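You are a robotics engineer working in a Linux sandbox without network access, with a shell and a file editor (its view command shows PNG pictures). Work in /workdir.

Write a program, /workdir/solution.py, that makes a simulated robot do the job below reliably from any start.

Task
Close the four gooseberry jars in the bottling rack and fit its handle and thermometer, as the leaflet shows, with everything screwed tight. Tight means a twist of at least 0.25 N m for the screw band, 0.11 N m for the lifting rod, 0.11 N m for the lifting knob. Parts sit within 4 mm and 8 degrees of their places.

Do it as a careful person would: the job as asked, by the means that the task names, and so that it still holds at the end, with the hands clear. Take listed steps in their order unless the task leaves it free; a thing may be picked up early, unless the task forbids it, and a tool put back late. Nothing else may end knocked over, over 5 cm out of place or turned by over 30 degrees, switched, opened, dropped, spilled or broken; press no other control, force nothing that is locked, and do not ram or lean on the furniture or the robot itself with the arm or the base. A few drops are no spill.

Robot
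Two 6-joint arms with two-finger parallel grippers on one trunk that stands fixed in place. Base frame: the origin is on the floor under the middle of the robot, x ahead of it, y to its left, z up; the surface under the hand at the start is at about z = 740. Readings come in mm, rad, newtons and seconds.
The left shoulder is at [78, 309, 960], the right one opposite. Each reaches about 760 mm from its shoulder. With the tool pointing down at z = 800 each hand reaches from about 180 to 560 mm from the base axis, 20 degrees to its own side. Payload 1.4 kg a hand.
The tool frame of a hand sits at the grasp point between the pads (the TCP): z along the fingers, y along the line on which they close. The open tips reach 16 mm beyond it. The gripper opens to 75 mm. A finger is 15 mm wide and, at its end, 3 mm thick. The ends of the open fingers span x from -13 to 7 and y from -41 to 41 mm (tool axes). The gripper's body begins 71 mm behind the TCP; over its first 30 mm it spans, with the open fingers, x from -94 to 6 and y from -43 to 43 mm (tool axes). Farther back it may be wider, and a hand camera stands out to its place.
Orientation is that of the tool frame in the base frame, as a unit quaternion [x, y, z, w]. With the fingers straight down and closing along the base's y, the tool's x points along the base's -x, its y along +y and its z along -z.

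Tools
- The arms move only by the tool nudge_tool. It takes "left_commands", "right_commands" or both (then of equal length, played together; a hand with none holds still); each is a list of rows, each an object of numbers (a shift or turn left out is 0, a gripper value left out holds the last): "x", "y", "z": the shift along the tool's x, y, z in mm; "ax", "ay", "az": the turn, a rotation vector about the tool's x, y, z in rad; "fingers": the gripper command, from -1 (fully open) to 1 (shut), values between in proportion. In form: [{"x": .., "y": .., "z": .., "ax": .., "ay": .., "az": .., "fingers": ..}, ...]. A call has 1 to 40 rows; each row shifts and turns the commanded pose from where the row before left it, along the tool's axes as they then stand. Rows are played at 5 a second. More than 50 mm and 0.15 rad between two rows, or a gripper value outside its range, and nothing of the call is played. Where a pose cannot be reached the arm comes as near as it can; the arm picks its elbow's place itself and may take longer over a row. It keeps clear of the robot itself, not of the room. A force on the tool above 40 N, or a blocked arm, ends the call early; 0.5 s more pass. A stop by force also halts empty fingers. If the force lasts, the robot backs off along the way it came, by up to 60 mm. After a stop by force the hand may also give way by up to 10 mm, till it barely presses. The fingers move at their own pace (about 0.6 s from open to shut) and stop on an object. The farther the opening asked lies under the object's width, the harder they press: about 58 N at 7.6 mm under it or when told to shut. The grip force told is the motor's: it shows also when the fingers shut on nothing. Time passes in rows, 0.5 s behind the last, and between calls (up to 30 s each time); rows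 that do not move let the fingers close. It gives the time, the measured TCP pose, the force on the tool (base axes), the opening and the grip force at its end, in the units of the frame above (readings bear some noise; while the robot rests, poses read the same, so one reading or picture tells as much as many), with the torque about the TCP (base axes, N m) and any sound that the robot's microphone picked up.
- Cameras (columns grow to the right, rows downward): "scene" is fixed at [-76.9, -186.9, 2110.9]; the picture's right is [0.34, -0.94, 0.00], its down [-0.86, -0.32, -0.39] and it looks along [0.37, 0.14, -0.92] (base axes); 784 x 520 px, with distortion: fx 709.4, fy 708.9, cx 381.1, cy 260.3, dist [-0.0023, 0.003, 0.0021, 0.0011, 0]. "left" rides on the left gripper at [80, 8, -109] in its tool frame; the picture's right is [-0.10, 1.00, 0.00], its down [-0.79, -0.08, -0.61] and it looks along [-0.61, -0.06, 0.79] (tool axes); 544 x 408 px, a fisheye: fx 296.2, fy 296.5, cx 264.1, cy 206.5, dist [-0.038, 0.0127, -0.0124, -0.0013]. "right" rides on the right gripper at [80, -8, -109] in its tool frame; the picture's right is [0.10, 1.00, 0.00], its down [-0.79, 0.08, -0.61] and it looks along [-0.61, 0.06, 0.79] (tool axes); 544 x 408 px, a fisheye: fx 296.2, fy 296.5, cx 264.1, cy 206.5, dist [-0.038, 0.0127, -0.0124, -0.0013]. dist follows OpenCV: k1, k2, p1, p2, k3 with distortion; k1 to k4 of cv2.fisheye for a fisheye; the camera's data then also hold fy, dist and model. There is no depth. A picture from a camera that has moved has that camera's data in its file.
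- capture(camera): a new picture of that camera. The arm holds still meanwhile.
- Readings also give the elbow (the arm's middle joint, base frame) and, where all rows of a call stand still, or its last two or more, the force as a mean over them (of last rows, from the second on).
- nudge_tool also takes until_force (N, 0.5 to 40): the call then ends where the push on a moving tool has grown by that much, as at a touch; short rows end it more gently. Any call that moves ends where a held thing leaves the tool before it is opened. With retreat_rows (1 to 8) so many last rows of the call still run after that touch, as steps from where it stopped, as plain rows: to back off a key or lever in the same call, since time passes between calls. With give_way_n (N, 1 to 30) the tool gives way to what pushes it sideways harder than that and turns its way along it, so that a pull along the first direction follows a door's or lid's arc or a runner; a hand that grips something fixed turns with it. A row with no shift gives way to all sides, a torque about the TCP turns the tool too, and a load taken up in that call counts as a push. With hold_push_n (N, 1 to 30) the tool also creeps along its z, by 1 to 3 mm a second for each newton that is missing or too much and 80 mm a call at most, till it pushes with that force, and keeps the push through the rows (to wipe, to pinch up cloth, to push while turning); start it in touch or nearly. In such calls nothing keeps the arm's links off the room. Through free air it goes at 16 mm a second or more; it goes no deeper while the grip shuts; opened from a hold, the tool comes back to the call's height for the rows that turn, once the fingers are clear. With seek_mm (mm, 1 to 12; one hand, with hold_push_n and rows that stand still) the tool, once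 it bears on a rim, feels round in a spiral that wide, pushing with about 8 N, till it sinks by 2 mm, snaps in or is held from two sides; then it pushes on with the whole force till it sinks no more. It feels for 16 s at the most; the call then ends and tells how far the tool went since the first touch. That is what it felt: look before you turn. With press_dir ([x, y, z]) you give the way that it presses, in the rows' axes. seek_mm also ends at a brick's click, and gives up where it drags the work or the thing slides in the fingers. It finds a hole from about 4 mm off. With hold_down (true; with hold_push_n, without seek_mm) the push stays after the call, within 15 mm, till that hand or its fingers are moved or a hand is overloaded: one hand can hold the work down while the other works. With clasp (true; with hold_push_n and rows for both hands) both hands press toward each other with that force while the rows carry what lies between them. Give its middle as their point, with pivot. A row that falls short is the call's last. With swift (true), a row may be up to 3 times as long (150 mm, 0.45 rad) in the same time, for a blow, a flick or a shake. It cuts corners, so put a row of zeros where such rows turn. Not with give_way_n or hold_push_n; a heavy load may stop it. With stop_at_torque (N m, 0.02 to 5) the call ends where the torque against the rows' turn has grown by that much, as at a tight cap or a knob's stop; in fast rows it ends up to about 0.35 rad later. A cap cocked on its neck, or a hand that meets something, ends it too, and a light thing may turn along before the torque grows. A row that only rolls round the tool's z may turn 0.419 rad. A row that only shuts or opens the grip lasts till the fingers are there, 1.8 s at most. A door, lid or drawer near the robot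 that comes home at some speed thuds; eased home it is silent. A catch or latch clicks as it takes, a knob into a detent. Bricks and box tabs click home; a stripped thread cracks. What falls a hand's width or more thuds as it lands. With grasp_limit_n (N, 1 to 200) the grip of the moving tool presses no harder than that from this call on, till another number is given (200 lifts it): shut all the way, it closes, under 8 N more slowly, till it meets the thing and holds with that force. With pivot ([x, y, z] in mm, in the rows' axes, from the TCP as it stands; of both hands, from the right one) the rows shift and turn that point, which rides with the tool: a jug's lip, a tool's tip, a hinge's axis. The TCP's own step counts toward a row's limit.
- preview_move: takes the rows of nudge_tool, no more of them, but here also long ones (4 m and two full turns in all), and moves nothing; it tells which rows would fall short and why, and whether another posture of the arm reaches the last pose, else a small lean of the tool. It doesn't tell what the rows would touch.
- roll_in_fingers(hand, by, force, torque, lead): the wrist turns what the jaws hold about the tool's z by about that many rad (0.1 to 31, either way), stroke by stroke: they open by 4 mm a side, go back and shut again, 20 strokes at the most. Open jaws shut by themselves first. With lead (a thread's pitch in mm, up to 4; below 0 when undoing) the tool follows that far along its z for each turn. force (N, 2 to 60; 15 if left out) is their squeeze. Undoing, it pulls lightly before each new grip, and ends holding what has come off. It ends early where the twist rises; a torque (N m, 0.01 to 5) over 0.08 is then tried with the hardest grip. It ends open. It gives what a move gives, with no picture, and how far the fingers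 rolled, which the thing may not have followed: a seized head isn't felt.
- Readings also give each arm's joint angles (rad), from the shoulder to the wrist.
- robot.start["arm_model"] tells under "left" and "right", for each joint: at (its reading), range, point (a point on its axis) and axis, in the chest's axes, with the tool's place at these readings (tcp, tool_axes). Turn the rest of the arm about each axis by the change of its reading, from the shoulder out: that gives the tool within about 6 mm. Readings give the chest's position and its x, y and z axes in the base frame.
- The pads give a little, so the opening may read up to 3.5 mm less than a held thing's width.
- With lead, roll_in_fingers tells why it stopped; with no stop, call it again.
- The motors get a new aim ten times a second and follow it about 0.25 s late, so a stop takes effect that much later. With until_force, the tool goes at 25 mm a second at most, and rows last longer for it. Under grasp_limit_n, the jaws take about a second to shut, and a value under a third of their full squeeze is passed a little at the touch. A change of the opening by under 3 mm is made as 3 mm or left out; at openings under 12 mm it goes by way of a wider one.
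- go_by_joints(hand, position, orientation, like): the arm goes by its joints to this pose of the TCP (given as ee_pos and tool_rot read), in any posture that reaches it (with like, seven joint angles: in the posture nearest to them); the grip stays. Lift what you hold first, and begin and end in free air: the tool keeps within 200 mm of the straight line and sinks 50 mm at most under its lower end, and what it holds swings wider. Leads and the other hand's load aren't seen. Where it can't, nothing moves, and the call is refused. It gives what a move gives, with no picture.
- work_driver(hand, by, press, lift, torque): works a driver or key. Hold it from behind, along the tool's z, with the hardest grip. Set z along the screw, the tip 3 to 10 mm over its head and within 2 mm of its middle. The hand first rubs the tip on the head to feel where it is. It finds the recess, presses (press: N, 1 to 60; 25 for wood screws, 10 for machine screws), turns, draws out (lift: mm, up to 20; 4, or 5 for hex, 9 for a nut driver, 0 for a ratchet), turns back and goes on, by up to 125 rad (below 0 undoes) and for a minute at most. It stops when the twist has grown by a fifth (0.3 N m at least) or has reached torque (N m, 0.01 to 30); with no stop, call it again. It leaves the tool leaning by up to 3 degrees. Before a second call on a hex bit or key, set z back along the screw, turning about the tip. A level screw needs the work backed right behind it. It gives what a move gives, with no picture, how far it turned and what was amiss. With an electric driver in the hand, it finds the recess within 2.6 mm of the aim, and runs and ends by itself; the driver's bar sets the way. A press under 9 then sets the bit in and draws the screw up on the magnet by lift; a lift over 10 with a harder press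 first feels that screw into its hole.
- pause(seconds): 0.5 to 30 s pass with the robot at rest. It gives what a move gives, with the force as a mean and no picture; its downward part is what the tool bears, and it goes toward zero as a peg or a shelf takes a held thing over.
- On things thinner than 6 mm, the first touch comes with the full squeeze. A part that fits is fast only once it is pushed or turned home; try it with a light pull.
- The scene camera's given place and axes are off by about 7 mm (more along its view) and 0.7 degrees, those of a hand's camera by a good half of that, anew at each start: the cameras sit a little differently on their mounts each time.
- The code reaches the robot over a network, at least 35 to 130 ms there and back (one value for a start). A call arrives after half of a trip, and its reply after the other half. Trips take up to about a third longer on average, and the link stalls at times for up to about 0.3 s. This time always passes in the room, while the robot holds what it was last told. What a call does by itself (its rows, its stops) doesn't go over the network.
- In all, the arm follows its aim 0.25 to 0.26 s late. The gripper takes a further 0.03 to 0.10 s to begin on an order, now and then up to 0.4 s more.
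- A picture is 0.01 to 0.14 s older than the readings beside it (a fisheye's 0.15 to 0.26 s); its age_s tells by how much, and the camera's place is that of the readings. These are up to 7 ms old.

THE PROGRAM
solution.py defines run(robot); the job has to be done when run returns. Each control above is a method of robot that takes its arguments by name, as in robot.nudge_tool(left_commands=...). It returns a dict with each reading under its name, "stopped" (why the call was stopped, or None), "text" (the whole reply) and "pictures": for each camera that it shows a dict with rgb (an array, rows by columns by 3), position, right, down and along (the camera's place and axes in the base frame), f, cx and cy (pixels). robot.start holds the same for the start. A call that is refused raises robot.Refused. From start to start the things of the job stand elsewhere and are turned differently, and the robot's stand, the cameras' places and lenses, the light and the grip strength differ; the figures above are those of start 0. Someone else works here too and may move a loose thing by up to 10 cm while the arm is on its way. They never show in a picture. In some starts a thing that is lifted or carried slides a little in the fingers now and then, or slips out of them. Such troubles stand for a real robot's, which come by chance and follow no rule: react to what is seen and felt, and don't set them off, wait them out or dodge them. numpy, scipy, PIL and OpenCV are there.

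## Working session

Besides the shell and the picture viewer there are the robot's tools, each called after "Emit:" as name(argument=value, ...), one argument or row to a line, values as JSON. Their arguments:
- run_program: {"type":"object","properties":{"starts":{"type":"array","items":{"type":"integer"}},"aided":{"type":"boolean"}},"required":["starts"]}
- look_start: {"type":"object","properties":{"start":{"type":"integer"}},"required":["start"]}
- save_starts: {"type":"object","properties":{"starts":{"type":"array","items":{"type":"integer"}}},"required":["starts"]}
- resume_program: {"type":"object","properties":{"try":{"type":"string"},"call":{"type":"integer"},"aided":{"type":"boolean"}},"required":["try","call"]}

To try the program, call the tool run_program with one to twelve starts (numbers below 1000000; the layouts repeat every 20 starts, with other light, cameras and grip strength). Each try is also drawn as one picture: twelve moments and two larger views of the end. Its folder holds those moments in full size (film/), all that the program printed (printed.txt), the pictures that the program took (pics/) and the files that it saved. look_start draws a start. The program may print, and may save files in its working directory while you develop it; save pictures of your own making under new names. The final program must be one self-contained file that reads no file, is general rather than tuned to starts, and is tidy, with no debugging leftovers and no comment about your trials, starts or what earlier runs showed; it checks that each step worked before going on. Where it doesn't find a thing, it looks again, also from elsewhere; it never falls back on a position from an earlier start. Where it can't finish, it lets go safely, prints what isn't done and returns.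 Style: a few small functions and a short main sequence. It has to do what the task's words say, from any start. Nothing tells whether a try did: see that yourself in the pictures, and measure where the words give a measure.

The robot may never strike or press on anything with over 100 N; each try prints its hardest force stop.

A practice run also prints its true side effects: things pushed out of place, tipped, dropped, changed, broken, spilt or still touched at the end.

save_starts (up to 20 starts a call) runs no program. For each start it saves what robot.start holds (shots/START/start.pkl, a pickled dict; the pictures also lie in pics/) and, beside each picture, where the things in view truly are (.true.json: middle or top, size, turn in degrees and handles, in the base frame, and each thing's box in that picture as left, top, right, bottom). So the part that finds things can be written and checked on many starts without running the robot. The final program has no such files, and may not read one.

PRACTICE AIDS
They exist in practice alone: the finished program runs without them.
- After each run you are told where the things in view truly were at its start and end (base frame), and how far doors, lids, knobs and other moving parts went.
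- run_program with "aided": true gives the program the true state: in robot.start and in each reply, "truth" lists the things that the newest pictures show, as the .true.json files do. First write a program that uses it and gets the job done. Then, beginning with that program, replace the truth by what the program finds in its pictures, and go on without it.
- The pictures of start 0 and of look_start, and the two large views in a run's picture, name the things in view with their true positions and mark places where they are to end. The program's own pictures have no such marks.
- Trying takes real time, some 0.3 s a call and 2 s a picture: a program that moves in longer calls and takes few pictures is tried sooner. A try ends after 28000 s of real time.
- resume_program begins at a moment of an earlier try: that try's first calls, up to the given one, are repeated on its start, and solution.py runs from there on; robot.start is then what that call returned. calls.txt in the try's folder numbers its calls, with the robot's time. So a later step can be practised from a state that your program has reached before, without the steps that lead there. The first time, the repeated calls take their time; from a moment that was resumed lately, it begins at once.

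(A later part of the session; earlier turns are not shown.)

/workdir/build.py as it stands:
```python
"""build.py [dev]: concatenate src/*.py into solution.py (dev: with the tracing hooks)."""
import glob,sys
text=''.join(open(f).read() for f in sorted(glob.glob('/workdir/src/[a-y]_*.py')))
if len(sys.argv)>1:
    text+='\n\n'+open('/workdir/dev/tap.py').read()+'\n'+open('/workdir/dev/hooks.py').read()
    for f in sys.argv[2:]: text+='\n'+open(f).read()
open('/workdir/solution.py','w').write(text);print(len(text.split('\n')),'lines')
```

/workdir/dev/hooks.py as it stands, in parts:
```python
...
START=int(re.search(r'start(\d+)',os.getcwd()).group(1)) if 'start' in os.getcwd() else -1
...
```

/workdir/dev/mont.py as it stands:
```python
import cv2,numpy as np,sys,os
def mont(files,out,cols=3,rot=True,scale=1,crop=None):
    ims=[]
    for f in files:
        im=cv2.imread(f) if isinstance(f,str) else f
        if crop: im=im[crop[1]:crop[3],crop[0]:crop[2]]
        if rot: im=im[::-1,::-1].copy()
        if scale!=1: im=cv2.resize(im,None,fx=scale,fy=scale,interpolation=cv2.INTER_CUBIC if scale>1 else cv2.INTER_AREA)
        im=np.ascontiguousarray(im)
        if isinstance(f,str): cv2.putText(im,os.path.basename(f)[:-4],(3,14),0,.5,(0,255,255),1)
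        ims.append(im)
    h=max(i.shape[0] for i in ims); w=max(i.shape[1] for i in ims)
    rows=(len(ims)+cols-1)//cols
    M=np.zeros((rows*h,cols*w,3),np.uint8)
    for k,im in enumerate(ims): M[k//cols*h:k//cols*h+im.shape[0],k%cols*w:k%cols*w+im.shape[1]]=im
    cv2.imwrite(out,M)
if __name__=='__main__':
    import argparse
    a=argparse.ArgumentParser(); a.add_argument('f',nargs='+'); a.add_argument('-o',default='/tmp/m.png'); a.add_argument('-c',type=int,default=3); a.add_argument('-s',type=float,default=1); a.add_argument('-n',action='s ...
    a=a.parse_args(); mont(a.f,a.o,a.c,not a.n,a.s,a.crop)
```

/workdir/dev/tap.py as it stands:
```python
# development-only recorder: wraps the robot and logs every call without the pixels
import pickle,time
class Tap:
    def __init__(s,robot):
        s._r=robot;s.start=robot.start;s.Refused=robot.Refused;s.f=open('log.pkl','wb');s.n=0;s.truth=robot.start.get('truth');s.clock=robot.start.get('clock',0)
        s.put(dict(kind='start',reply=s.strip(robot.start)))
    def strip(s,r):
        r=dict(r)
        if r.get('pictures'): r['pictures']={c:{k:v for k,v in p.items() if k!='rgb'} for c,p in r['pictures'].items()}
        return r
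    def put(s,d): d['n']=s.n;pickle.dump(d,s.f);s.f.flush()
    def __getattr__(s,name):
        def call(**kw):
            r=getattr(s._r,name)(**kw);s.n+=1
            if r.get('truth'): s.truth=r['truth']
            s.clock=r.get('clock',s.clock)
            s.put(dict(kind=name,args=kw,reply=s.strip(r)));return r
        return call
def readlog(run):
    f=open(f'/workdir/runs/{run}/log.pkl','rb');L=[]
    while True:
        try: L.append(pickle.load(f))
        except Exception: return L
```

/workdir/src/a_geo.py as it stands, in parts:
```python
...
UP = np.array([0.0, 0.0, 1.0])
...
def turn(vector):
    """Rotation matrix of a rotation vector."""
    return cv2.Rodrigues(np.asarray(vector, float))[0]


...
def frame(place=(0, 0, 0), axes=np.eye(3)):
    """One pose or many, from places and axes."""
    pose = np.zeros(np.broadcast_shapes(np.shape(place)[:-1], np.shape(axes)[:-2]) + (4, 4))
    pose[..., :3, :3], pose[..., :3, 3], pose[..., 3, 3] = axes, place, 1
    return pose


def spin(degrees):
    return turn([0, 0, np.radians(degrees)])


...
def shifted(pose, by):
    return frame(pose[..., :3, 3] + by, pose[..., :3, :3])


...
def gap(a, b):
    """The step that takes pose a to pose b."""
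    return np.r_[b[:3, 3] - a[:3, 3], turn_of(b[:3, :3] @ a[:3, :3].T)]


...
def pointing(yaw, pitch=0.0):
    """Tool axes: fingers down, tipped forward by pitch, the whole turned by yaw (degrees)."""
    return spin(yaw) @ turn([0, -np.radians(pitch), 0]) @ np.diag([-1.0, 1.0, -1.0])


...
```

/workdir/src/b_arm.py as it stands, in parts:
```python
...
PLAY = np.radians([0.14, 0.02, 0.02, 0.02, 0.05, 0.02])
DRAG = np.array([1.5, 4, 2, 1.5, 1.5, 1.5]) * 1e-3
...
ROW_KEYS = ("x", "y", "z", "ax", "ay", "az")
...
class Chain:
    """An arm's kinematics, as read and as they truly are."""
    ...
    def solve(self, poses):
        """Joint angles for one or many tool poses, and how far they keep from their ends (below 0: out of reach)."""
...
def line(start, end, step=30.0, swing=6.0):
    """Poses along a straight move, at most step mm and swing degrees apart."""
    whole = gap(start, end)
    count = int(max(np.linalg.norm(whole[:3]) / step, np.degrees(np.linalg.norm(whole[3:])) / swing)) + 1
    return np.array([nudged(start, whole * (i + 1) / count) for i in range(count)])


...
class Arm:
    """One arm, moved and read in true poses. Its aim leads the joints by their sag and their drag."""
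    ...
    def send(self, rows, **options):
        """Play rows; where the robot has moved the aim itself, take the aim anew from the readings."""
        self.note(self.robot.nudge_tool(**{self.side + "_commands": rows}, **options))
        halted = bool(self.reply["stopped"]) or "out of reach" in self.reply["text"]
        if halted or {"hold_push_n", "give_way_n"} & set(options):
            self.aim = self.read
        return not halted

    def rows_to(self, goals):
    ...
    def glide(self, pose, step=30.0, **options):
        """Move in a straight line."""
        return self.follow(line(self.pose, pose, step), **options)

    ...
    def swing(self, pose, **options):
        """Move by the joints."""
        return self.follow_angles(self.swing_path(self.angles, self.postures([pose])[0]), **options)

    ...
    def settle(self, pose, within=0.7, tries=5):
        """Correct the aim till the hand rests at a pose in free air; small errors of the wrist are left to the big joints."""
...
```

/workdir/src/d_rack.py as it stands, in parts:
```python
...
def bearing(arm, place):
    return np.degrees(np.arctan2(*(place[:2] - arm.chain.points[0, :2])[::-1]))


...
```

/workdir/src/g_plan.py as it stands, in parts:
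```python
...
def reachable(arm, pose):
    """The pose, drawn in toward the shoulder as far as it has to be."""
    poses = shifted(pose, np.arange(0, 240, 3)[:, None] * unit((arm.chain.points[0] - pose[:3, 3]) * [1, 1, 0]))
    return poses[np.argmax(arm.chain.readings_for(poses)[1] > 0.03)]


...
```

View /tmp/m.png

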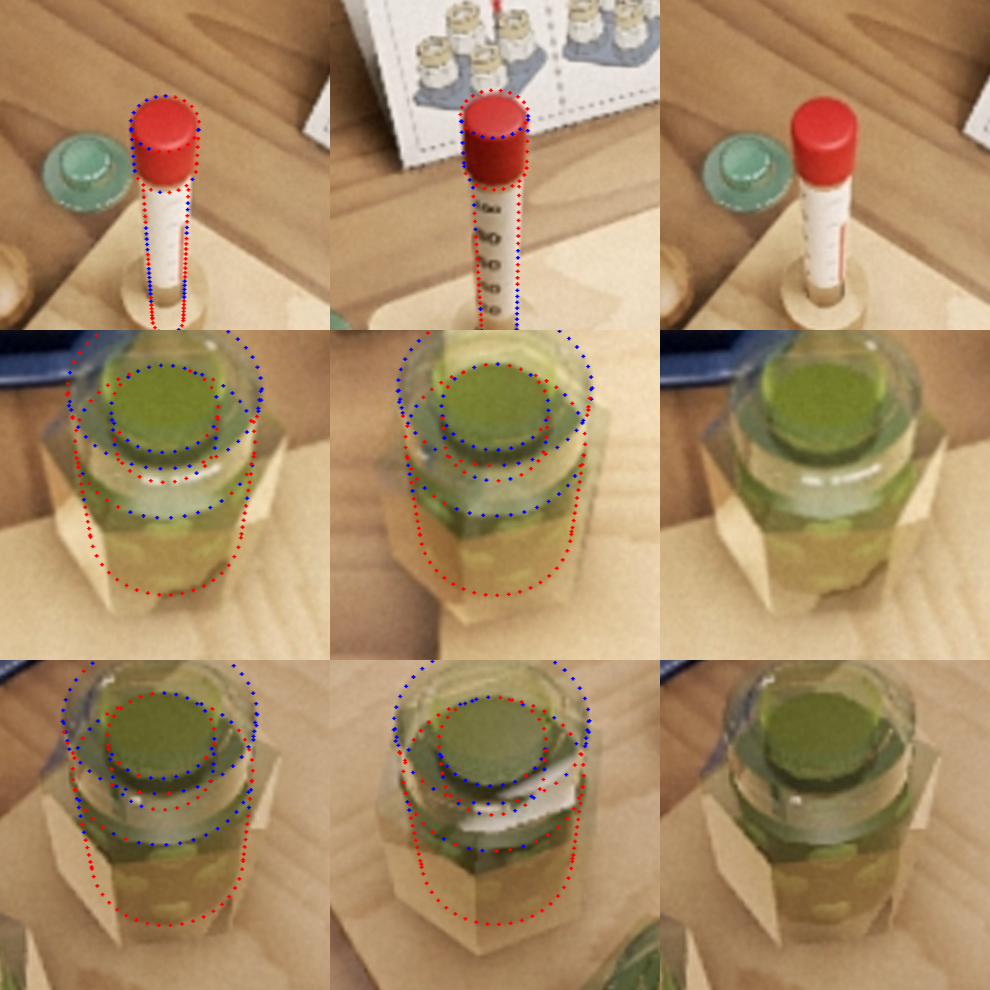

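```bash
cd /workdir/dev; cat > /tmp/a.py <<'E'
import sys;sys.path.insert(0,'/workdir/dev')
from lib import *
L=readlog('035_start4');c=Chain(L[0]['reply'],'left')
def rd(r): return frame(r['left_ee_pos'],Rotation.from_quat(r['left_tool_rot']).as_matrix())
aim=rd(L[0]['reply']);q=c.solve(aim)[0];qa=q
for d in L:
    if d['kind']=='nudge_tool' and 'left_commands' in d['args']:
        for row in d['args']['left_commands']:
            s=[row.get(k,0) for k in ROW_KEYS];aim=aim@frame(s[:3],turn(s[3:]))
        r=d['reply'];q2=c.solve(rd(r))[0];qa2=c.solve(aim)[0]
        if 358<=d['n']<=412: print(d['n'],len(d['args']['left_commands']),'daim',(1e3*(qa2-qa)).round(1),'dq',(1e3*(q2-q)).round(1),'trail',(1e3*(qa2-q2)).round(1))
        q,qa=q2,qa2
        if r['stopped'] or 'out of reach' in r['text']: aim=rd(r)
E
python /tmp/a.py
```

```text
358 16 daim [ 971.3  468.3 -844.5  371.    -0.    52.7] dq [ 965.8  472.8 -866.4  379.4    4.1   47.4] trail [ 1.5 -8.4 -0.7 16.6 -3.3 -2.9]
360 2 daim [   3.3   13.3   90.6 -102.7    1.3    3.3] dq [  3.1  14.2  68.9 -76.7   0.   -0.6] trail [ 1.7 -9.4 21.  -9.4 -2.1  1. ]
361 2 daim [  5.6 -19.5  18.4  -7.8   0.3  -1.2] dq [ 4.  -9.6 13.8 -6.7 -0.9 -0.4] trail [  3.3 -19.3  25.7 -10.6  -0.9   0.2]
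362 2 daim [ 2.3 -1.7  4.   0.9 -0.  -0. ] dq [ 2.8  2.9 10.7 -5.4 -0.6  1.1] trail [  2.8 -23.9  18.9  -4.3  -0.3  -0.9]
363 2 daim [ 0.2 -7.6  3.  -1.4 -0.   0.2] dq [  3.2 -10.   15.5 -11.    2.3   1.1] trail [ -0.2 -21.5   6.4   5.3  -2.6  -1.8]
364 2 daim [ -9.9  10.1 -16.7  13.6   0.2   0.3] dq [ -6.5   2.  -15.3  16.9  -1.7   1.9] trail [ -3.6 -13.4   5.    2.   -0.8  -3.5]
365 2 daim [-1.   2.5 -4.5  0.8 -0.   0.5] dq [-0.1 -2.2  3.3 -3.   0.7 -0.1] trail [-4.6 -8.7 -2.8  5.8 -1.4 -2.9]
366 5 daim [ -0.9   4.   53.4 -58.4  -2.1   1.1] dq [ -2.7  -4.7  33.5 -41.5   0.   -1. ] trail [ -2.7  -0.   17.2 -11.1  -3.5  -0.8]
367 1 daim [ -0.   -6.3 -49.5  54.9  -0.   -0. ] dq [ -1.2  11.2 -21.9  26.4  -3.8  -2.6] trail [ -1.6 -17.6 -10.4  17.3   0.3   1.8]
368 1 daim [  8.  -15.4  11.6  -4.8  -0.    0.1] dq [  3.3 -13.   -2.4   1.    1.4   3. ] trail [  3.1 -20.    3.7  11.5  -1.1  -1.1]
369 2 daim [ 1.2  9.8 -1.2  6.5 -0.2 -0.5] dq [ 2.1  1.5  0.2  9.   0.4 -2.3] trail [  2.2 -11.6   2.2   9.   -1.8   0.7]
370 2 daim [ 1.1  0.7 -1.5  0.   0.  -0.4] dq [ 1.4  0.8 -0.9  0.2  0.2  1.4] trail [  1.9 -11.7   1.6   8.8  -1.9  -1.2]
371 2 daim [-0.   0.2 -1.1  0.   0.   0.2] dq [-0.2 -0.5 -1.1  1.6 -0.  -0.2] trail [  2.  -11.    1.6   7.2  -1.9  -0.8]
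372 2 daim [-0.   1.2 -2.   0.4 -0.  -0. ] dq [0. 0. 0. 0. 0. 0.] trail [ 1.9 -9.7 -0.4  7.6 -1.9 -0.9]
373 2 daim [-0.   1.  -1.6 -0.  -0.  -0. ] dq [0. 0. 0. 0. 0. 0.] trail [ 1.9 -8.8 -2.   7.5 -1.9 -0.9]
374 5 daim [ -0.    5.2  51.5 -56.9   0.7   2.8] dq [  1.1  -9.   39.1 -50.3   3.   -1.9] trail [ 0.8  5.5 10.4  1.  -4.1  3.8]
375 1 daim [ -0.   -6.6 -49.1  54.7  -0.   -0. ] dq [ 0.2  1.4 -5.6 15.2  0.4  1. ] trail [  0.6  -2.5 -33.1  40.6  -4.6   2.9]
376 1 daim [ -8.   13.5 -23.4   9.8   0.   -0.1] dq [ -5.7   7.9 -36.7  28.   -2.1   2.7] trail [ -1.7   3.1 -19.9  22.3  -2.5   0. ]
377 2 daim [  0.6  10.3 -15.   11.1   0.6  -0.3] dq [  2.7  19.5 -26.1  18.    2.5   0.8] trail [-3.8 -6.2 -8.8 15.4 -4.4 -1. ]
378 2 daim [  0.5 -11.    1.    0.8   0.2   0.2] dq [ 1.8 -0.6 -5.8  3.9 -0.9  1.9] trail [ -5.1 -16.6  -2.   12.2  -3.3  -2.7]
379 2 daim [ 0.3 -4.9 14.5 -9.9 -0.   0.4] dq [-0.8 -1.4  8.9 -5.   1.1 -0.9] trail [ -4.  -20.1   3.6   7.3  -4.3  -1.4]
380 2 daim [ 0.4 -1.5 -0.4  0.7  0.  -0.1] dq [-0.7  1.3 -2.2  2.8 -0.8 -0.7] trail [ -2.8 -23.    5.4   5.3  -3.5  -0.8]
381 2 daim [ 0.5 -1.1 -0.8  0.5 -0.  -0.2] dq [0. 0. 0. 0. 0. 0.] trail [ -2.3 -24.1   4.7   5.7  -3.5  -1. ]
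382 5 daim [ -1.1   2.8  50.7 -56.2  -3.2  -0.7] dq [ -0.6 -17.3  50.  -47.2   1.    1. ] trail [-2.8 -3.9  5.4 -3.2 -7.8 -2.7]
383 1 daim [ -0.    2.6 -49.9  55.    0.   -0. ] dq [ -3.7  14.4 -25.   28.8  -2.5   1.2] trail [  0.8 -15.8 -19.6  22.9  -5.2  -3.9]
384 1 daim [ 10.8 -15.3  11.5  -4.8  -0.    2.9] dq [ 10.5 -13.7  -2.3   4.8   4.9   1.1] trail [  1.1 -17.4  -5.8  13.3 -10.2  -2.1]
385 2 daim [ 0.8  9.2 -0.2 -1.   1.5  0.1] dq [  0.2   3.1  10.7 -11.1   1.2   0.8] trail [  1.7 -11.3 -16.7  23.4 -10.   -2.7]
386 2 daim [-10.1   1.9 -13.1  11.6 -11.5   0.2] dq [ -5.4  -4.4 -10.6  13.1 -17.   -2.3] trail [ -2.9  -5.  -19.2  21.9  -4.5  -0.3]
387 2 daim [-1.1  2.8 -2.5 -0.5 10.8 -0.4] dq [  0.1   3.5 -11.9   9.2   8.3   1.4] trail [-4.1 -5.7 -9.8 12.2 -2.  -2.1]
388 2 daim [-1.8  2.2  8.5 -8.8 -0.4  0.2] dq [-1.7 -1.4  4.9 -8.1 -0.6  0.2] trail [-4.2 -2.2 -6.2 11.5 -1.8 -2.1]
389 2 daim [-0.4  2.4  1.2 -0.  -0.   0. ] dq [-0.8 -0.3  6.9 -6.6 -0.1 -0.8] trail [ -3.8   0.4 -11.9  18.   -1.7  -1.3]
390 5 daim [  0.6   6.4  44.8 -51.1   1.5  -0.5] dq [  0.4 -16.7  33.  -27.   -0.3   0.4] trail [-3.6 23.5 -0.  -6.1  0.2 -2.2]
391 1 daim [ -0.   -6.3 -49.5  54.9  -0.   -0. ] dq [ -3.3  -1.4 -37.7  36.5  -1.6  -1.3] trail [ -0.4  18.6 -11.8  12.3   1.7  -0.9]
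392 1 daim [-5.8 -0.3  0.4 -0.2  0.  -9.5] dq [-3.7 20.5 -3.9  1.2  1.6 -3. ] trail [-2.4 -2.1 -7.5 10.9  0.1 -7.3]
393 2 daim [ 0.1  3.5 -1.7  0.8 -0.6  0.5] dq [-0.1  2.9 -1.3  0.3 -0.7 -0. ] trail [-2.2 -1.5 -7.9 11.4  0.2 -6.8]
394 2 daim [ 0.5  1.  -0.   0.  -0.  -0. ] dq [ 0.3  0.1  1.8 -1.9  0.   0.3] trail [-2.  -0.6 -9.8 13.4  0.2 -7.1]
395 2 daim [ 0.5  0.1  0.5 -0.3 -0.  -0. ] dq [-0.1  0.4 -0.7  0.3 -0.  -0.1] trail [-1.4 -0.9 -8.6 12.8  0.2 -7. ]
396 2 daim [ 0.5 -0.   0.2 -0.  -0.  -0. ] dq [ 1.7  1.3 -2.3  1.   0.2  1.7] trail [-2.7 -2.3 -6.1 11.7 -0.1 -8.7]
397 5 daim [  1.1   4.6  52.4 -57.5   2.4  -2.2] dq [  1.6   4.9  19.4 -24.3  -0.2  -4.7] trail [ -3.2  -2.6  27.  -21.4   2.5  -6.2]
398 1 daim [  7.9 -15.  -49.5  54.9  -0.    0. ] dq [ 3.3 -2.5 -2.2 11.1  0.  -0.4] trail [  1.4 -15.1 -20.4  22.3   2.5  -5.8]
399 1 daim [  3.  -13.3  27.6  -9.5  -0.    6.7] dq [  2.7 -12.1   7.7  -5.7   1.8   1.8] trail [  1.8 -16.3  -0.4  18.5   0.7  -0.8]
400 2 daim [-0.1 -9.1  9.2 -1.4 -0.3 -0.8] dq [  0.9 -12.1  13.4  -3.8  -1.2  -1. ] trail [  0.8 -13.3  -4.6  20.9   1.6  -0.6]
401 2 daim [ -0.6  13.1 -13.1   8.3  -0.   -0.1] dq [ 0.8  0.5 -1.1  3.2  1.3  0.7] trail [ -0.6  -0.7 -16.6  26.1   0.2  -1.4]
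402 2 daim [-9.1  3.5 -6.6  5.1  0.  -0. ] dq [ -4.7   1.1 -11.3  12.7   1.    1.6] trail [ -5.    1.8 -11.9  18.4  -0.7  -3.1]
403 2 daim [-1.   6.7 -4.6  1.4  0.2  0.4] dq [-0.4  1.1 -1.9  0.8 -0.1 -0.4] trail [ -5.6   7.4 -14.6  19.1  -0.4  -2.3]
404 2 daim [ -0.9   1.1   9.6 -10.2  -0.   -0. ] dq [-0.2  2.7  4.7 -4.8  1.2 -0.3] trail [-6.3  5.8 -9.8 13.7 -1.6 -2. ]
405 5 daim [ -0.1   6.8  44.1 -50.9   0.2   1.6] dq [  0.1  -1.7   7.5 -10.2  -0.5   0.1] trail [ -6.5  14.4  26.8 -27.   -0.9  -0.5]
406 1 daim [ -0.   -6.9 -48.8  54.6  -0.   -0. ] dq [-0.2 -5.5  0.8 17.3 -0.3 -0.1] trail [ -6.3  13.  -22.7  10.3  -0.6  -0.4]
407 1 daim [ -0.3  27.  -46.8  19.5   0.   -0.3] dq [ -3.1  38.2 -57.4  18.6  -2.    1.5] trail [ -3.4   1.8 -12.1  11.3   1.4  -2.1]
408 2 daim [  9.3 -11.7   1.5  -9.7  -0.   -0.2] dq [ 4.9 -3.2 -2.9 -9.5  3.9  0. ] trail [ 1.  -6.6 -7.7 11.1 -2.5 -2.3]
409 2 daim [ 2.2 -1.6  9.4 -0.3  0.5 -0. ] dq [ 0.7 -1.1  2.7  0.1 -0.9 -3.7] trail [ 2.5 -7.1 -1.1 10.7 -1.1  1.4]
410 2 daim [ 1.8 -0.6  2.9 -0.  -0.  -0.8] dq [ 1.7 -3.5  6.  -2.5  0.1 -0.2] trail [ 2.6 -4.3 -4.2 13.1 -1.2  0.8]
411 2 daim [ 0.5  0.4  1.  -0.6 -0.  -0.1] dq [ 1.4 -3.2  5.5 -4.1  0.9  1.3] trail [ 1.7 -0.6 -8.7 16.6 -2.1 -0.6]
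412 2 daim [ -0.6  14.  -12.1   9.9   0.    0.1] dq [ -0.2  11.6 -10.7  13.6  -1.    0. ] trail [  1.3   1.8 -10.1  13.   -1.   -0.5]
```

```bash
cd /workdir; cat > /tmp/cfg.py <<'E'
def run(robot):
    global TAP
    TAP=robot=Tap(robot);rng=np.random.default_rng(START);A=[Arm(robot,h) for h in('left','right')]
    for a,s in zip(A,(1,-1)):
        for place,pitch in (((400,s*200,930),0),((520,s*130,930),30)):
            P=frame(place,pointing(-s*20,pitch));a.swing(P,rest=3)
            for k in range(14):
                d=[(0,0,-12),(0,0,12),(0,0,-4),(0,0,-4),(0,0,8),(3,0,0),(-3,0,0),(0,3,0),(0,-3,0),(1.5,0,0),(1.5,0,0),(-3,0,0),(0,0,-20),(0,0,20)][k]
                n=1 if k<12 else 5;G=shifted(a.aim,np.array(d,float));a.send(a.rows_to(line(a.aim,G,np.linalg.norm(d)/n+.01)))
                for j in range(3): a.send([{'x':0.0}])
        a.swing(frame([230,s*480,970],pointing(s*20)))
E
python build.py dev /tmp/cfg.py
```

```text
1715 lines
```

Emit:
run_program(
  starts=[4,25],
)

```text
start 4: the program ran to its end; ended at 218 s after 230 calls; force stops 0; side effects: none; picture: runs/036_start4/film.png
truly, at the start (base frame, mm): bottling rack middle [410.0, 50.0, 765.0], turned -90.0 degrees; gooseberry jar middle [439.0, -321.0, 776.0], turned -50.0 degrees; rubber ring middle [285.0, 235.0, 764.0], turned -90.0 degrees; glass lid middle [255.0, 94.0, 751.0], turned 39.0 degrees; gooseberry jar middle [616.0, -123.0, 776.0], turned -180.0 degrees; rubber ring middle [360.0, 235.0, 764.0], turned -90.0 degrees; glass lid middle [360.0, 310.0, 761.0], turned -90.0 degrees; gooseberry jar middle [316.0, -339.0, 776.0], turned -113.0 degrees; rubber ring middle [435.0, 235.0, 764.0], turned -90.0 degrees; glass lid middle [435.0, 310.0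, 761.0], turned -90.0 degrees; gooseberry jar middle [552.0, 40.0, 776.0], turned -106.0 degrees; rubber ring middle [510.0, 235.0, 764.0], turned -90.0 degrees; glass lid middle [546.0, 456.0, 751.0], turned 119.0 degrees; bottling thermometer middle [510.0, 385.0, 821.0], turned -90.0 degrees; screw band middle [263.0, -27.0, 750.0], turned -57.0 degrees; screw band middle [355.0, -251.0, 760.0], turned -83.0 degrees
truly, at the end (base frame, mm): bottling rack middle [410.0, 50.0, 765.0], turned -90.0 degrees; gooseberry jar middle [439.0, -321.0, 776.0], turned -50.0 degrees; rubber ring middle [285.0, 235.0, 764.0], turned -90.0 degrees; glass lid middle [255.0, 94.0, 751.0], turned 39.0 degrees; gooseberry jar middle [616.0, -123.0, 776.0], turned -180.0 degrees; rubber ring middle [360.0, 235.0, 764.0], turned -90.0 degrees; glass lid middle [360.0, 310.0, 761.0], turned -90.0 degrees; gooseberry jar middle [316.0, -339.0, 776.0], turned -113.0 degrees; rubber ring middle [435.0, 235.0, 764.0], turned -90.0 degrees; glass lid middle [435.0, 310.0, 761.0], turned -90.0 degrees; gooseberry jar middle [552.0, 40.0, 776.0], turned -106.0 degrees; rubber ring middle [510.0, 235.0, 764.0], turned -90.0 degrees; glass lid middle [546.0, 456.0, 751.0], turned 119.0 degrees; bottling thermometer middle [510.0, 385.0, 821.0], turned -90.0 degrees; screw band middle [263.0, -27.0, 750.0], turned -57.0 degrees; screw band middle [355.0, -251.0, 760.0], turned -83.0 degrees

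start 25: the program ran to its end; ended at 196 s after 230 calls; force stops 0; side effects: none; picture: runs/036_start25/film.png
truly, at the start (base frame, mm): bottling rack middle [461.0, -135.0, 765.0], turned -88.0 degrees; gooseberry jar middle [330.0, -337.0, 786.0], turned -82.0 degrees; rubber ring middle [335.0, 35.0, 764.0], turned -90.0 degrees; glass lid middle [512.0, 253.0, 751.0], turned 22.0 degrees; gooseberry jar middle [305.0, -124.0, 776.0], turned -68.0 degrees; rubber ring middle [410.0, 35.0, 764.0], turned -90.0 degrees; glass lid middle [410.0, 110.0, 761.0], turned -90.0 degrees; gooseberry jar middle [514.0, -294.0, 786.0], turned 71.0 degrees; rubber ring middle [485.0, 35.0, 764.0], turned -90.0 degrees; glass lid middle [485.0, 110.0, 761.0], turned -90.0 degrees; gooseberry jar middle [648.0, -309.0, 776.0], turned -10.0 degrees; rubber ring middle [560.0, 35.0, 764.0], turned -90.0 degrees; glass lid middle [603.0, -35.0, 751.0], turned -167.0 degrees; bottling thermometer middle [560.0, 185.0, 821.0], turned -90.0 degrees; screw band middle [329.0, -514.0, 750.0], turned 116.0 degrees; screw band middle [410.0, -433.0, 760.0], turned -90.0 degrees
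truly, at the end (base frame, mm): bottling rack middle [461.0, -135.0, 765.0], turned -88.0 degrees; gooseberry jar middle [330.0, -337.0, 786.0], turned -82.0 degrees; rubber ring middle [335.0, 35.0, 764.0], turned -90.0 degrees; glass lid middle [512.0, 253.0, 751.0], turned 22.0 degrees; gooseberry jar middle [305.0, -124.0, 776.0], turned -68.0 degrees; rubber ring middle [410.0, 35.0, 764.0], turned -90.0 degrees; glass lid middle [410.0, 110.0, 761.0], turned -90.0 degrees; gooseberry jar middle [514.0, -294.0, 786.0], turned 71.0 degrees; rubber ring middle [485.0, 35.0, 764.0], turned -90.0 degrees; glass lid middle [485.0, 110.0, 761.0], turned -90.0 degrees; gooseberry jar middle [648.0, -309.0, 776.0], turned -10.0 degrees; rubber ring middle [560.0, 35.0, 764.0], turned -90.0 degrees; glass lid middle [603.0, -35.0, 751.0], turned -167.0 degrees; bottling thermometer middle [560.0, 185.0, 821.0], turned -90.0 degrees; screw band middle [329.0, -514.0, 750.0], turned 116.0 degrees; screw band middle [410.0, -433.0, 760.0], turned -90.0 degrees
```

```bash
cd /workdir/dev; cat >> lib.py <<'E'
def track(run,side,L=None):
    """list of (n, rows, aim poses, read pose, reply, args) per nudge of that arm"""
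    L=L or readlog(run);rd=lambda r:frame(r[side+'_ee_pos'],Rotation.from_quat(r[side+'_tool_rot']).as_matrix());aim=rd(L[0]['reply']);out=[]
    for d in L:
        if d['kind']=='nudge_tool' and side+'_commands' in d['args']:
            aims=[aim]
            for row in d['args'][side+'_commands']:
                s=[row.get(k,0) for k in ROW_KEYS];aim=aim@frame(s[:3],turn(s[3:]));aims.append(aim)
            r=d['reply'];out.append((d['n'],np.array(aims),rd(r),r,d['args']))
            if r['stopped'] or 'out of reach' in r['text']: aim=rd(r)
    return out
E
cat > /tmp/a.py <<'E'
import sys;sys.path.insert(0,'/workdir/dev')
from lib import *
np.set_printoptions(precision=1)
for run,side,rng in(('036_start4','left',range(0,1)),('036_start4','left',range(1,2)),('036_start25','right',range(0,1))):
    L=readlog(run);c=Chain(L[0]['reply'],side);T=track(run,side,L)
    for b in rng:
        i0=57*b;print(run,side,b)
        for k in range(14):
            i=i0+1+4*k;t=T[i];print('d',(t[1][-1]-t[1][0])[:3,3],'moves',*[(T[i+j][2]-T[i+j-1][2])[:3,3] for j in range(4)],'trail',(1e3*(c.solve(T[i+3][1][-1])[0]-c.solve(T[i+3][2])[0])))
E
python /tmp/a.py
```

```text
036_start4 left 0
d [  0.   0. -12.] moves [ 1.5 -0.5 -9.7] [-0.5  0.1 -0.2] [0. 0. 0.] [0. 0. 0.] trail [ 0.5 13.8 -4.5 -3.2  1.  -4.7]
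d [ 0.  0. 12.] moves [-1.2 -0.8  8.1] [ 0.   0.  -0.2] [0. 0. 0.] [0. 0. 0.] trail [ -3.1  11.4 -18.    8.4  -0.5  -6.3]
d [-0.  0. -4.] moves [ 1.7 -0.4 -1.1] [-0.1  0.1  0.1] [0. 0. 0.] [0. 0. 0.] trail [-2.2 12.2 -6.1  2.   0.8 -5.4]
d [ 0. -0. -4.] moves [ 0.3  0.7 -5.5] [-0.3 -0.4  0. ] [-0.1  0.   0. ] [0. 0. 0.] trail [-1.9  8.1 -6.8  2.5 -0.7 -7.1]
d [0. 0. 8.] moves [ 0.9 -0.7  6.4] [0.1 0.  0.1] [0. 0. 0.] [0. 0. 0.] trail [-2.3  5.  -7.7  8.7  1.  -5.5]
d [ 3. -0.  0.] moves [ 3.8  0.4 -0.3] [ 0.4 -1.   0.6] [0. 0. 0.] [0. 0. 0.] trail [-2.8  1.6 -1.1  7.5  0.8 -7.9]
d [-3.  0. -0.] moves [-2.4  0.1 -1.5] [-0.4  0.4 -0.3] [0. 0. 0.] [0. 0. 0.] trail [-1.7 -9.5  6.7  0.6  0.  -6.9]
d [0. 3. 0.] moves [-0.8  2.6 -0.4] [ 0.   0.  -0.1] [0. 0. 0.] [0. 0. 0.] trail [-2.9 -8.6  3.2  1.5  2.2 -3.7]
d [ 0. -3.  0.] moves [-0.3 -1.6  0.3] [0.1 0.1 0.1] [0. 0. 0.] [0.  0.  0.1] trail [-0.4 -6.1  1.3  0.6  0.3  0.7]
d [1.5 0.  0. ] moves [1.3 0.3 0.9] [0. 0. 0.] [0. 0. 0.] [0.  0.  0.1] trail [-0.2  1.4 -5.   5.4 -0.4  0.9]
d [ 1.5 -0.   0. ] moves [ 2.1 -0.6  1.9] [0.  0.  0.1] [0. 0. 0.] [0. 0. 0.] trail [-0.5  3.3  0.9  1.9  1.1  0.6]
d [-3.  0. -0.] moves [-3.7  0.8 -4. ] [-0.1  0.  -0.1] [0. 0. 0.] [0. 0. 0.] trail [ 0.7 -8.3 -0.4  0.6  0.7  1.8]
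d [ -0.  -0. -20.] moves [  1.2  -0.5 -16.5] [0.  0.  0.1] [-0.1  0.   0. ] [0. 0. 0.] trail [-0.3  0.3  3.   0.5 -0.7  0.8]
d [ 0.  0. 20.] moves [-1.   1.2 15. ] [ 0.  -0.1  0. ] [0.1 0.  0. ] [0. 0. 0.] trail [ 3.2 -6.8 -7.9  8.8  2.5  2.3]
036_start4 left 1
d [  0.  -0. -12.] moves [  1.6  -1.6 -10. ] [0.  0.  0.2] [ 0.   0.  -0.1] [0. 0. 0.] trail [ 3.2  3.2 10.2 -8.8 -3.9  7.7]
d [ 0.  0. 12.] moves [-0.6  0.8  8.2] [ 0.   0.  -0.2] [ 0.1 -0.1  0. ] [0. 0. 0.] trail [ 4.6  0.5 -0.2  0.6 -2.5  8.6]
d [ 0. -0. -4.] moves [ 0.  -0.5 -2.2] [0. 0. 0.] [-0.1  0.   0. ] [0. 0. 0.] trail [ 3.4  1.   6.2 -6.3 -3.1  7.7]
d [ 0.  0. -4.] moves [-0.3  0.5 -4.3] [-0.1 -0.1  0.1] [0. 0. 0.] [0. 0. 0.] trail [ 4.1  1.4  5.4 -7.9 -2.4  8.1]
d [0. 0. 8.] moves [-1.5  0.8  3.5] [-0.3 -0.7 -0.3] [ 0.1 -0.1  0. ] [0.  0.  0.1] trail [ 4.1 -1.3 -6.6 -1.   0.7  6.9]
d [ 3.  0. -0.] moves [ 4.3 -1.2  5.5] [ 0.2 -0.3  0.1] [0.1 0.  0. ] [0. 0. 0.] trail [ 1.9  6.2 -0.9  0.6 -1.2  4. ]
d [-3.  0.  0.] moves [-2.9  0.6 -4.6] [-0.1 -0.2 -0.2] [0. 0. 0.] [0. 0. 0.] trail [ 2.9 -7.1  4.9 -4.8 -0.2  5.9]
d [0. 3. 0.] moves [-1.6  2.6 -1.3] [-0.1 -0.4  0. ] [0. 0. 0.] [0.  0.1 0. ] trail [-0.7 -2.3 -7.7  2.7 -4.5  1.5]
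d [ 0. -3.  0.] moves [-0.6 -1.8 -0.1] [0.  0.  0.2] [0. 0. 0.] [0. 0. 0.] trail [  2.1   2.1 -14.1   5.   -0.6   5.3]
d [1.5 0.  0. ] moves [ 2.3 -0.9  3.1] [0.  0.  0.1] [0. 0. 0.] [ 0.  -0.1  0.1] trail [  0.9   6.8 -11.    5.7  -0.6   4.4]
d [1.5 0.  0. ] moves [ 1.4 -0.6  0.2] [0.6 0.2 0.2] [ 0.  -0.1  0. ] [0.  0.  0.1] trail [ -0.1   8.3 -12.9  10.4  -1.7   4.1]
d [-3.  0.  0.] moves [-1.6 -0.5 -2.3] [-0.1  0.  -0.1] [0. 0. 0.] [0. 0. 0.] trail [ 0.3 -4.3 -0.8  4.7 -0.6  3.8]
d [  0.  -0. -20.] moves [  0.1   0.9 -13.7] [-0.5  0.  -0.9] [ 0.   0.  -0.1] [0. 0. 0.] trail [ 1.7  3.5  7.7 -9.6 -0.7  3.3]
d [ 0.  0. 20.] moves [ 0.1 -1.2 15.6] [ 0.1  0.3 -0.1] [0.  0.  0.1] [0. 0. 0.] trail [ 0.1 -3.1  1.   1.7 -0.6  3.7]
036_start25 right 0
d [  0.   0. -12.] moves [  1.6   0.9 -10.4] [-0.4  0.7  0. ] [0. 0. 0.] [-0.1  0.  -0.1] trail [-0.3  4.2  5.5 -3.6  1.  -3.5]
d [ 0. -0. 12.] moves [-1.3  0.1  6.7] [ 0.1  0.1 -0.1] [0.  0.1 0. ] [0. 0. 0.] trail [-2.4 -2.1 -8.   7.9  0.  -5.3]
d [ 0.  0. -4.] moves [ 0.8  0.7 -0.9] [ 0.  -0.3  0. ] [0. 0. 0.] [ 0.  -0.1  0. ] trail [-2.8  1.6 -0.1  2.4 -0.7 -6. ]
d [ 0.  0. -4.] moves [ 0.2  0.7 -3.1] [ 0.  -0.1  0.1] [0. 0. 0.] [0. 0. 0.] trail [-3.6  2.8  2.4  0.9  1.  -4.5]
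d [ 0. -0.  8.] moves [-2.4 -1.7  3. ] [ 0.1  0.2 -0.2] [0.  0.  0.1] [0. 0. 0.] trail [ -1.7  -0.7 -14.8   9.4   0.5  -4.9]
d [3. 0. 0.] moves [4.8 0.5 5. ] [0.1 0.3 0. ] [0.1 0.  0. ] [0. 0. 0.] trail [-2.9  8.4 -5.9  7.3 -1.5 -6.1]
d [-3.  0.  0.] moves [-3.4 -0.7 -2.4] [-0.1 -0.1 -0.1] [0. 0. 0.] [0. 0. 0.] trail [-0.8 -1.6 -2.8  2.2  0.  -4. ]
d [0. 3. 0.] moves [-0.5  2.   0.2] [ 0.1  0.  -0.1] [0. 0. 0.] [0.1 0.  0.1] trail [ 1.1  0.9 -5.8  2.7  0.   0.3]
d [ 0. -3.  0.] moves [ 0.2 -1.5 -0.1] [-0.1  0.2 -0.1] [0. 0. 0.] [0. 0. 0.] trail [-2.6 -1.6 -2.7  2.2  0.  -5.8]
d [1.5 0.  0. ] moves [ 0.3 -0.4  0. ] [0.  0.  0.1] [0. 0. 0.] [0.1 0.  0. ] trail [-2.5  3.2 -9.7  4.3  0.  -5.7]
d [1.5 0.  0. ] moves [2.3 0.6 2.3] [0.1 0.1 0.1] [0. 0. 0.] [0. 0. 0.] trail [-4.   9.7 -8.2  6.3 -1.2 -6.8]
d [-3.  0.  0.] moves [-1.6  0.3 -1.9] [ 0.1 -0.5  0.1] [ 0.  -0.1  0. ] [0. 0. 0.] trail [-1.7 -4.5  4.8 -0.4 -0.2 -4.9]
d [  0.  -0. -20.] moves [  0.4   0.5 -17.2] [-0.1  0.   0.1] [ 0.   0.  -0.1] [0. 0. 0.] trail [-2.2  1.6  7.7 -3.3  1.  -5.1]
d [ 0.  0. 20.] moves [-2.3 -1.1 13.7] [0.3 0.5 0.8] [0.1 0.  0. ] [0. 0. 0.] trail [-2.4 -5.1 -6.1  5.1  0.5 -5.3]
```

```bash
cd /workdir; cat > /tmp/cfg.py <<'E'
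def run(robot):
    global TAP
    TAP=robot=Tap(robot);rng=np.random.default_rng(START);A=[Arm(robot,h) for h in('left','right')];R={}
    def trim(a,g):
        trail=a.chain.solve(a.aim)[0]-a.angles-a.slack-a.way*(DRAG+PLAY);a.sag=(1-g)*a.sag+g*trail
    for a,s in zip(A,(1,-1)):
        for place,pitch in (((400,s*200,915),0),((490,s*80,915),15),((540,s*60,915),35)):
            for rep in range(3):
                for how in 'ABCD':
                    P=frame(place+rng.normal(0,[8,8,0]),pointing(-s*30+rng.normal(0,8),pitch));up=lambda h:shifted(P,h*UP);n=TAP.n
                    a.swing(reachable(a,shifted(P,[-20,s*20,45])));a.glide(up(32),rest=1)
                    if how=='A': a.glide(up(5),step=12);a.settle(up(5),.45)
                    if how=='B':
                        for h in(18,11,5): trim(a,.75);a.glide(up(h),step=6,rest=1)
                        trim(a,.75)
                    if how=='C':
                        for h in(18,11,5): trim(a,.5);a.glide(up(h),step=6,rest=1)
                        trim(a,.5)
                    if how=='D':
                        for h in(20,14,9,4.5): trim(a,1);a.glide(up(h),step=3,rest=1)
                        trim(a,1)
                    a.glide(up(0),step=4,rest=1);m=gap(P,a.pose)[:3];R.setdefault(how,[]).append(np.r_[spin(-bearing(a,P[:3,3]))@m,TAP.n-n])
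        a.swing(frame([230,s*480,970],pointing(s*20)))
    np.set_printoptions(precision=2)
    for k,v in R.items(): print(k,'mean',np.mean(v,0),'rms',np.sqrt(np.mean(np.square(v),0)))
E
python build.py dev /tmp/cfg.py
```

```text
1729 lines
```

Emit:
run_program(
  starts=[4,25],
)

```text
start 4: the program crashed; ended at 486 s after 379 calls; force stops 0; side effects: none; picture: runs/037_start4/film.png
truly, at the start (base frame, mm): bottling rack middle [410.0, 50.0, 765.0], turned -90.0 degrees; gooseberry jar middle [439.0, -321.0, 776.0], turned -50.0 degrees; rubber ring middle [285.0, 235.0, 764.0], turned -90.0 degrees; glass lid middle [255.0, 94.0, 751.0], turned 39.0 degrees; gooseberry jar middle [616.0, -123.0, 776.0], turned -180.0 degrees; rubber ring middle [360.0, 235.0, 764.0], turned -90.0 degrees; glass lid middle [360.0, 310.0, 761.0], turned -90.0 degrees; gooseberry jar middle [316.0, -339.0, 776.0], turned -113.0 degrees; rubber ring middle [435.0, 235.0, 764.0], turned -90.0 degrees; glass lid middle [435.0, 310.0, 761.0], turned -90.0 degrees; gooseberry jar middle [552.0, 40.0, 776.0], turned -106.0 degrees; rubber ring middle [510.0, 235.0, 764.0], turned -90.0 degrees; glass lid middle [546.0, 456.0, 751.0], turned 119.0 degrees; bottling thermometer middle [510.0, 385.0, 821.0], turned -90.0 degrees; screw band middle [263.0, -27.0, 750.0], turned -57.0 degrees; screw band middle [355.0, -251.0, 760.0], turned -83.0 degrees
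truly, at the end (base frame, mm): bottling rack middle [410.0, 50.0, 765.0], turned -90.0 degrees; gooseberry jar middle [439.0, -321.0, 776.0], turned -50.0 degrees; rubber ring middle [285.0, 235.0, 764.0], turned -90.0 degrees; glass lid middle [255.0, 94.0, 751.0], turned 39.0 degrees; gooseberry jar middle [616.0, -123.0, 776.0], turned -180.0 degrees; rubber ring middle [360.0, 235.0, 764.0], turned -90.0 degrees; glass lid middle [360.0, 310.0, 761.0], turned -90.0 degrees; gooseberry jar middle [316.0, -339.0, 776.0], turned -113.0 degrees; rubber ring middle [435.0, 235.0, 764.0], turned -90.0 degrees; glass lid middle [435.0, 310.0, 761.0], turned -90.0 degrees; gooseberry jar middle [552.0, 40.0, 776.0], turned -106.0 degrees; rubber ring middle [510.0, 235.0, 764.0], turned -90.0 degrees; glass lid middle [546.0, 456.0, 751.0], turned 119.0 degrees; bottling thermometer middle [510.0, 385.0, 821.0], turned -90.0 degrees; screw band middle [263.0, -27.0, 750.0], turned -57.0 degrees; screw band middle [355.0, -251.0, 760.0], turned -83.0 degrees
Traceback (most recent call last):
  File "solution.py", line 1714, in run
    a.swing(reachable(a,shifted(P,[-20,s*20,45])));a.glide(up(32),rest=1)
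                                                   ~~~~~~~^^^^^^^^^^^^^^^
  File "solution.py", line 288, in glide
    return self.follow(line(self.pose, pose, step), **options)
           ~~~~~~~~~~~^^^^^^^^^^^^^^^^^^^^^^^^^^^^^^^^^^^^^^^^
  File "solution.py", line 284, in follow
    return self.follow_angles(self.postures(poses), **options)
                              ~~~~~~~~~~~~~^^^^^^^
  File "solution.py", line 280, in postures
    raise Trouble(f"the {self.side} hand cannot reach {np.round(poses[-1][:3, 3])}")
<run_path>.Trouble: the right hand cannot reach [505. -62. 947.]

start 25: the program ran to its end; ended at 595 s after 502 calls; force stops 0; side effects: none; picture: runs/037_start25/film.png
truly, at the start (base frame, mm): bottling rack middle [461.0, -135.0, 765.0], turned -88.0 degrees; gooseberry jar middle [330.0, -337.0, 786.0], turned -82.0 degrees; rubber ring middle [335.0, 35.0, 764.0], turned -90.0 degrees; glass lid middle [512.0, 253.0, 751.0], turned 22.0 degrees; gooseberry jar middle [305.0, -124.0, 776.0], turned -68.0 degrees; rubber ring middle [410.0, 35.0, 764.0], turned -90.0 degrees; glass lid middle [410.0, 110.0, 761.0], turned -90.0 degrees; gooseberry jar middle [514.0, -294.0, 786.0], turned 71.0 degrees; rubber ring middle [485.0, 35.0, 764.0], turned -90.0 degrees; glass lid middle [485.0, 110.0, 761.0], turned -90.0 degrees; gooseberry jar middle [648.0, -309.0, 776.0], turned -10.0 degrees; rubber ring middle [560.0, 35.0, 764.0], turned -90.0 degrees; glass lid middle [603.0, -35.0, 751.0], turned -167.0 degrees; bottling thermometer middle [560.0, 185.0, 821.0], turned -90.0 degrees; screw band middle [329.0, -514.0, 750.0], turned 116.0 degrees; screw band middle [410.0, -433.0, 760.0], turned -90.0 degrees
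truly, at the end (base frame, mm): bottling rack middle [461.0, -135.0, 765.0], turned -88.0 degrees; gooseberry jar middle [330.0, -337.0, 786.0], turned -82.0 degrees; rubber ring middle [335.0, 35.0, 764.0], turned -90.0 degrees; glass lid middle [512.0, 253.0, 751.0], turned 22.0 degrees; gooseberry jar middle [305.0, -124.0, 776.0], turned -68.0 degrees; rubber ring middle [410.0, 35.0, 764.0], turned -90.0 degrees; glass lid middle [410.0, 110.0, 761.0], turned -90.0 degrees; gooseberry jar middle [514.0, -294.0, 786.0], turned 71.0 degrees; rubber ring middle [485.0, 35.0, 764.0], turned -90.0 degrees; glass lid middle [485.0, 110.0, 761.0], turned -90.0 degrees; gooseberry jar middle [648.0, -309.0, 776.0], turned -10.0 degrees; rubber ring middle [560.0, 35.0, 764.0], turned -90.0 degrees; glass lid middle [603.0, -35.0, 751.0], turned -167.0 degrees; bottling thermometer middle [560.0, 185.0, 821.0], turned -90.0 degrees; screw band middle [329.0, -514.0, 750.0], turned 116.0 degrees; screw band middle [410.0, -433.0, 760.0], turned -90.0 degrees
A mean [-0.21 -0.03  0.18  8.78] rms [0.98 0.61 1.09 8.81]
B mean [0.28 0.14 0.2  6.  ] rms [0.88 0.65 1.73 6.  ]
C mean [ 0.18 -0.21  0.05  6.  ] rms [0.65 0.66 1.13 6.  ]
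D mean [-0.36 -0.   -0.72  7.  ] rms [0.67 0.61 1.4  7.  ]
```

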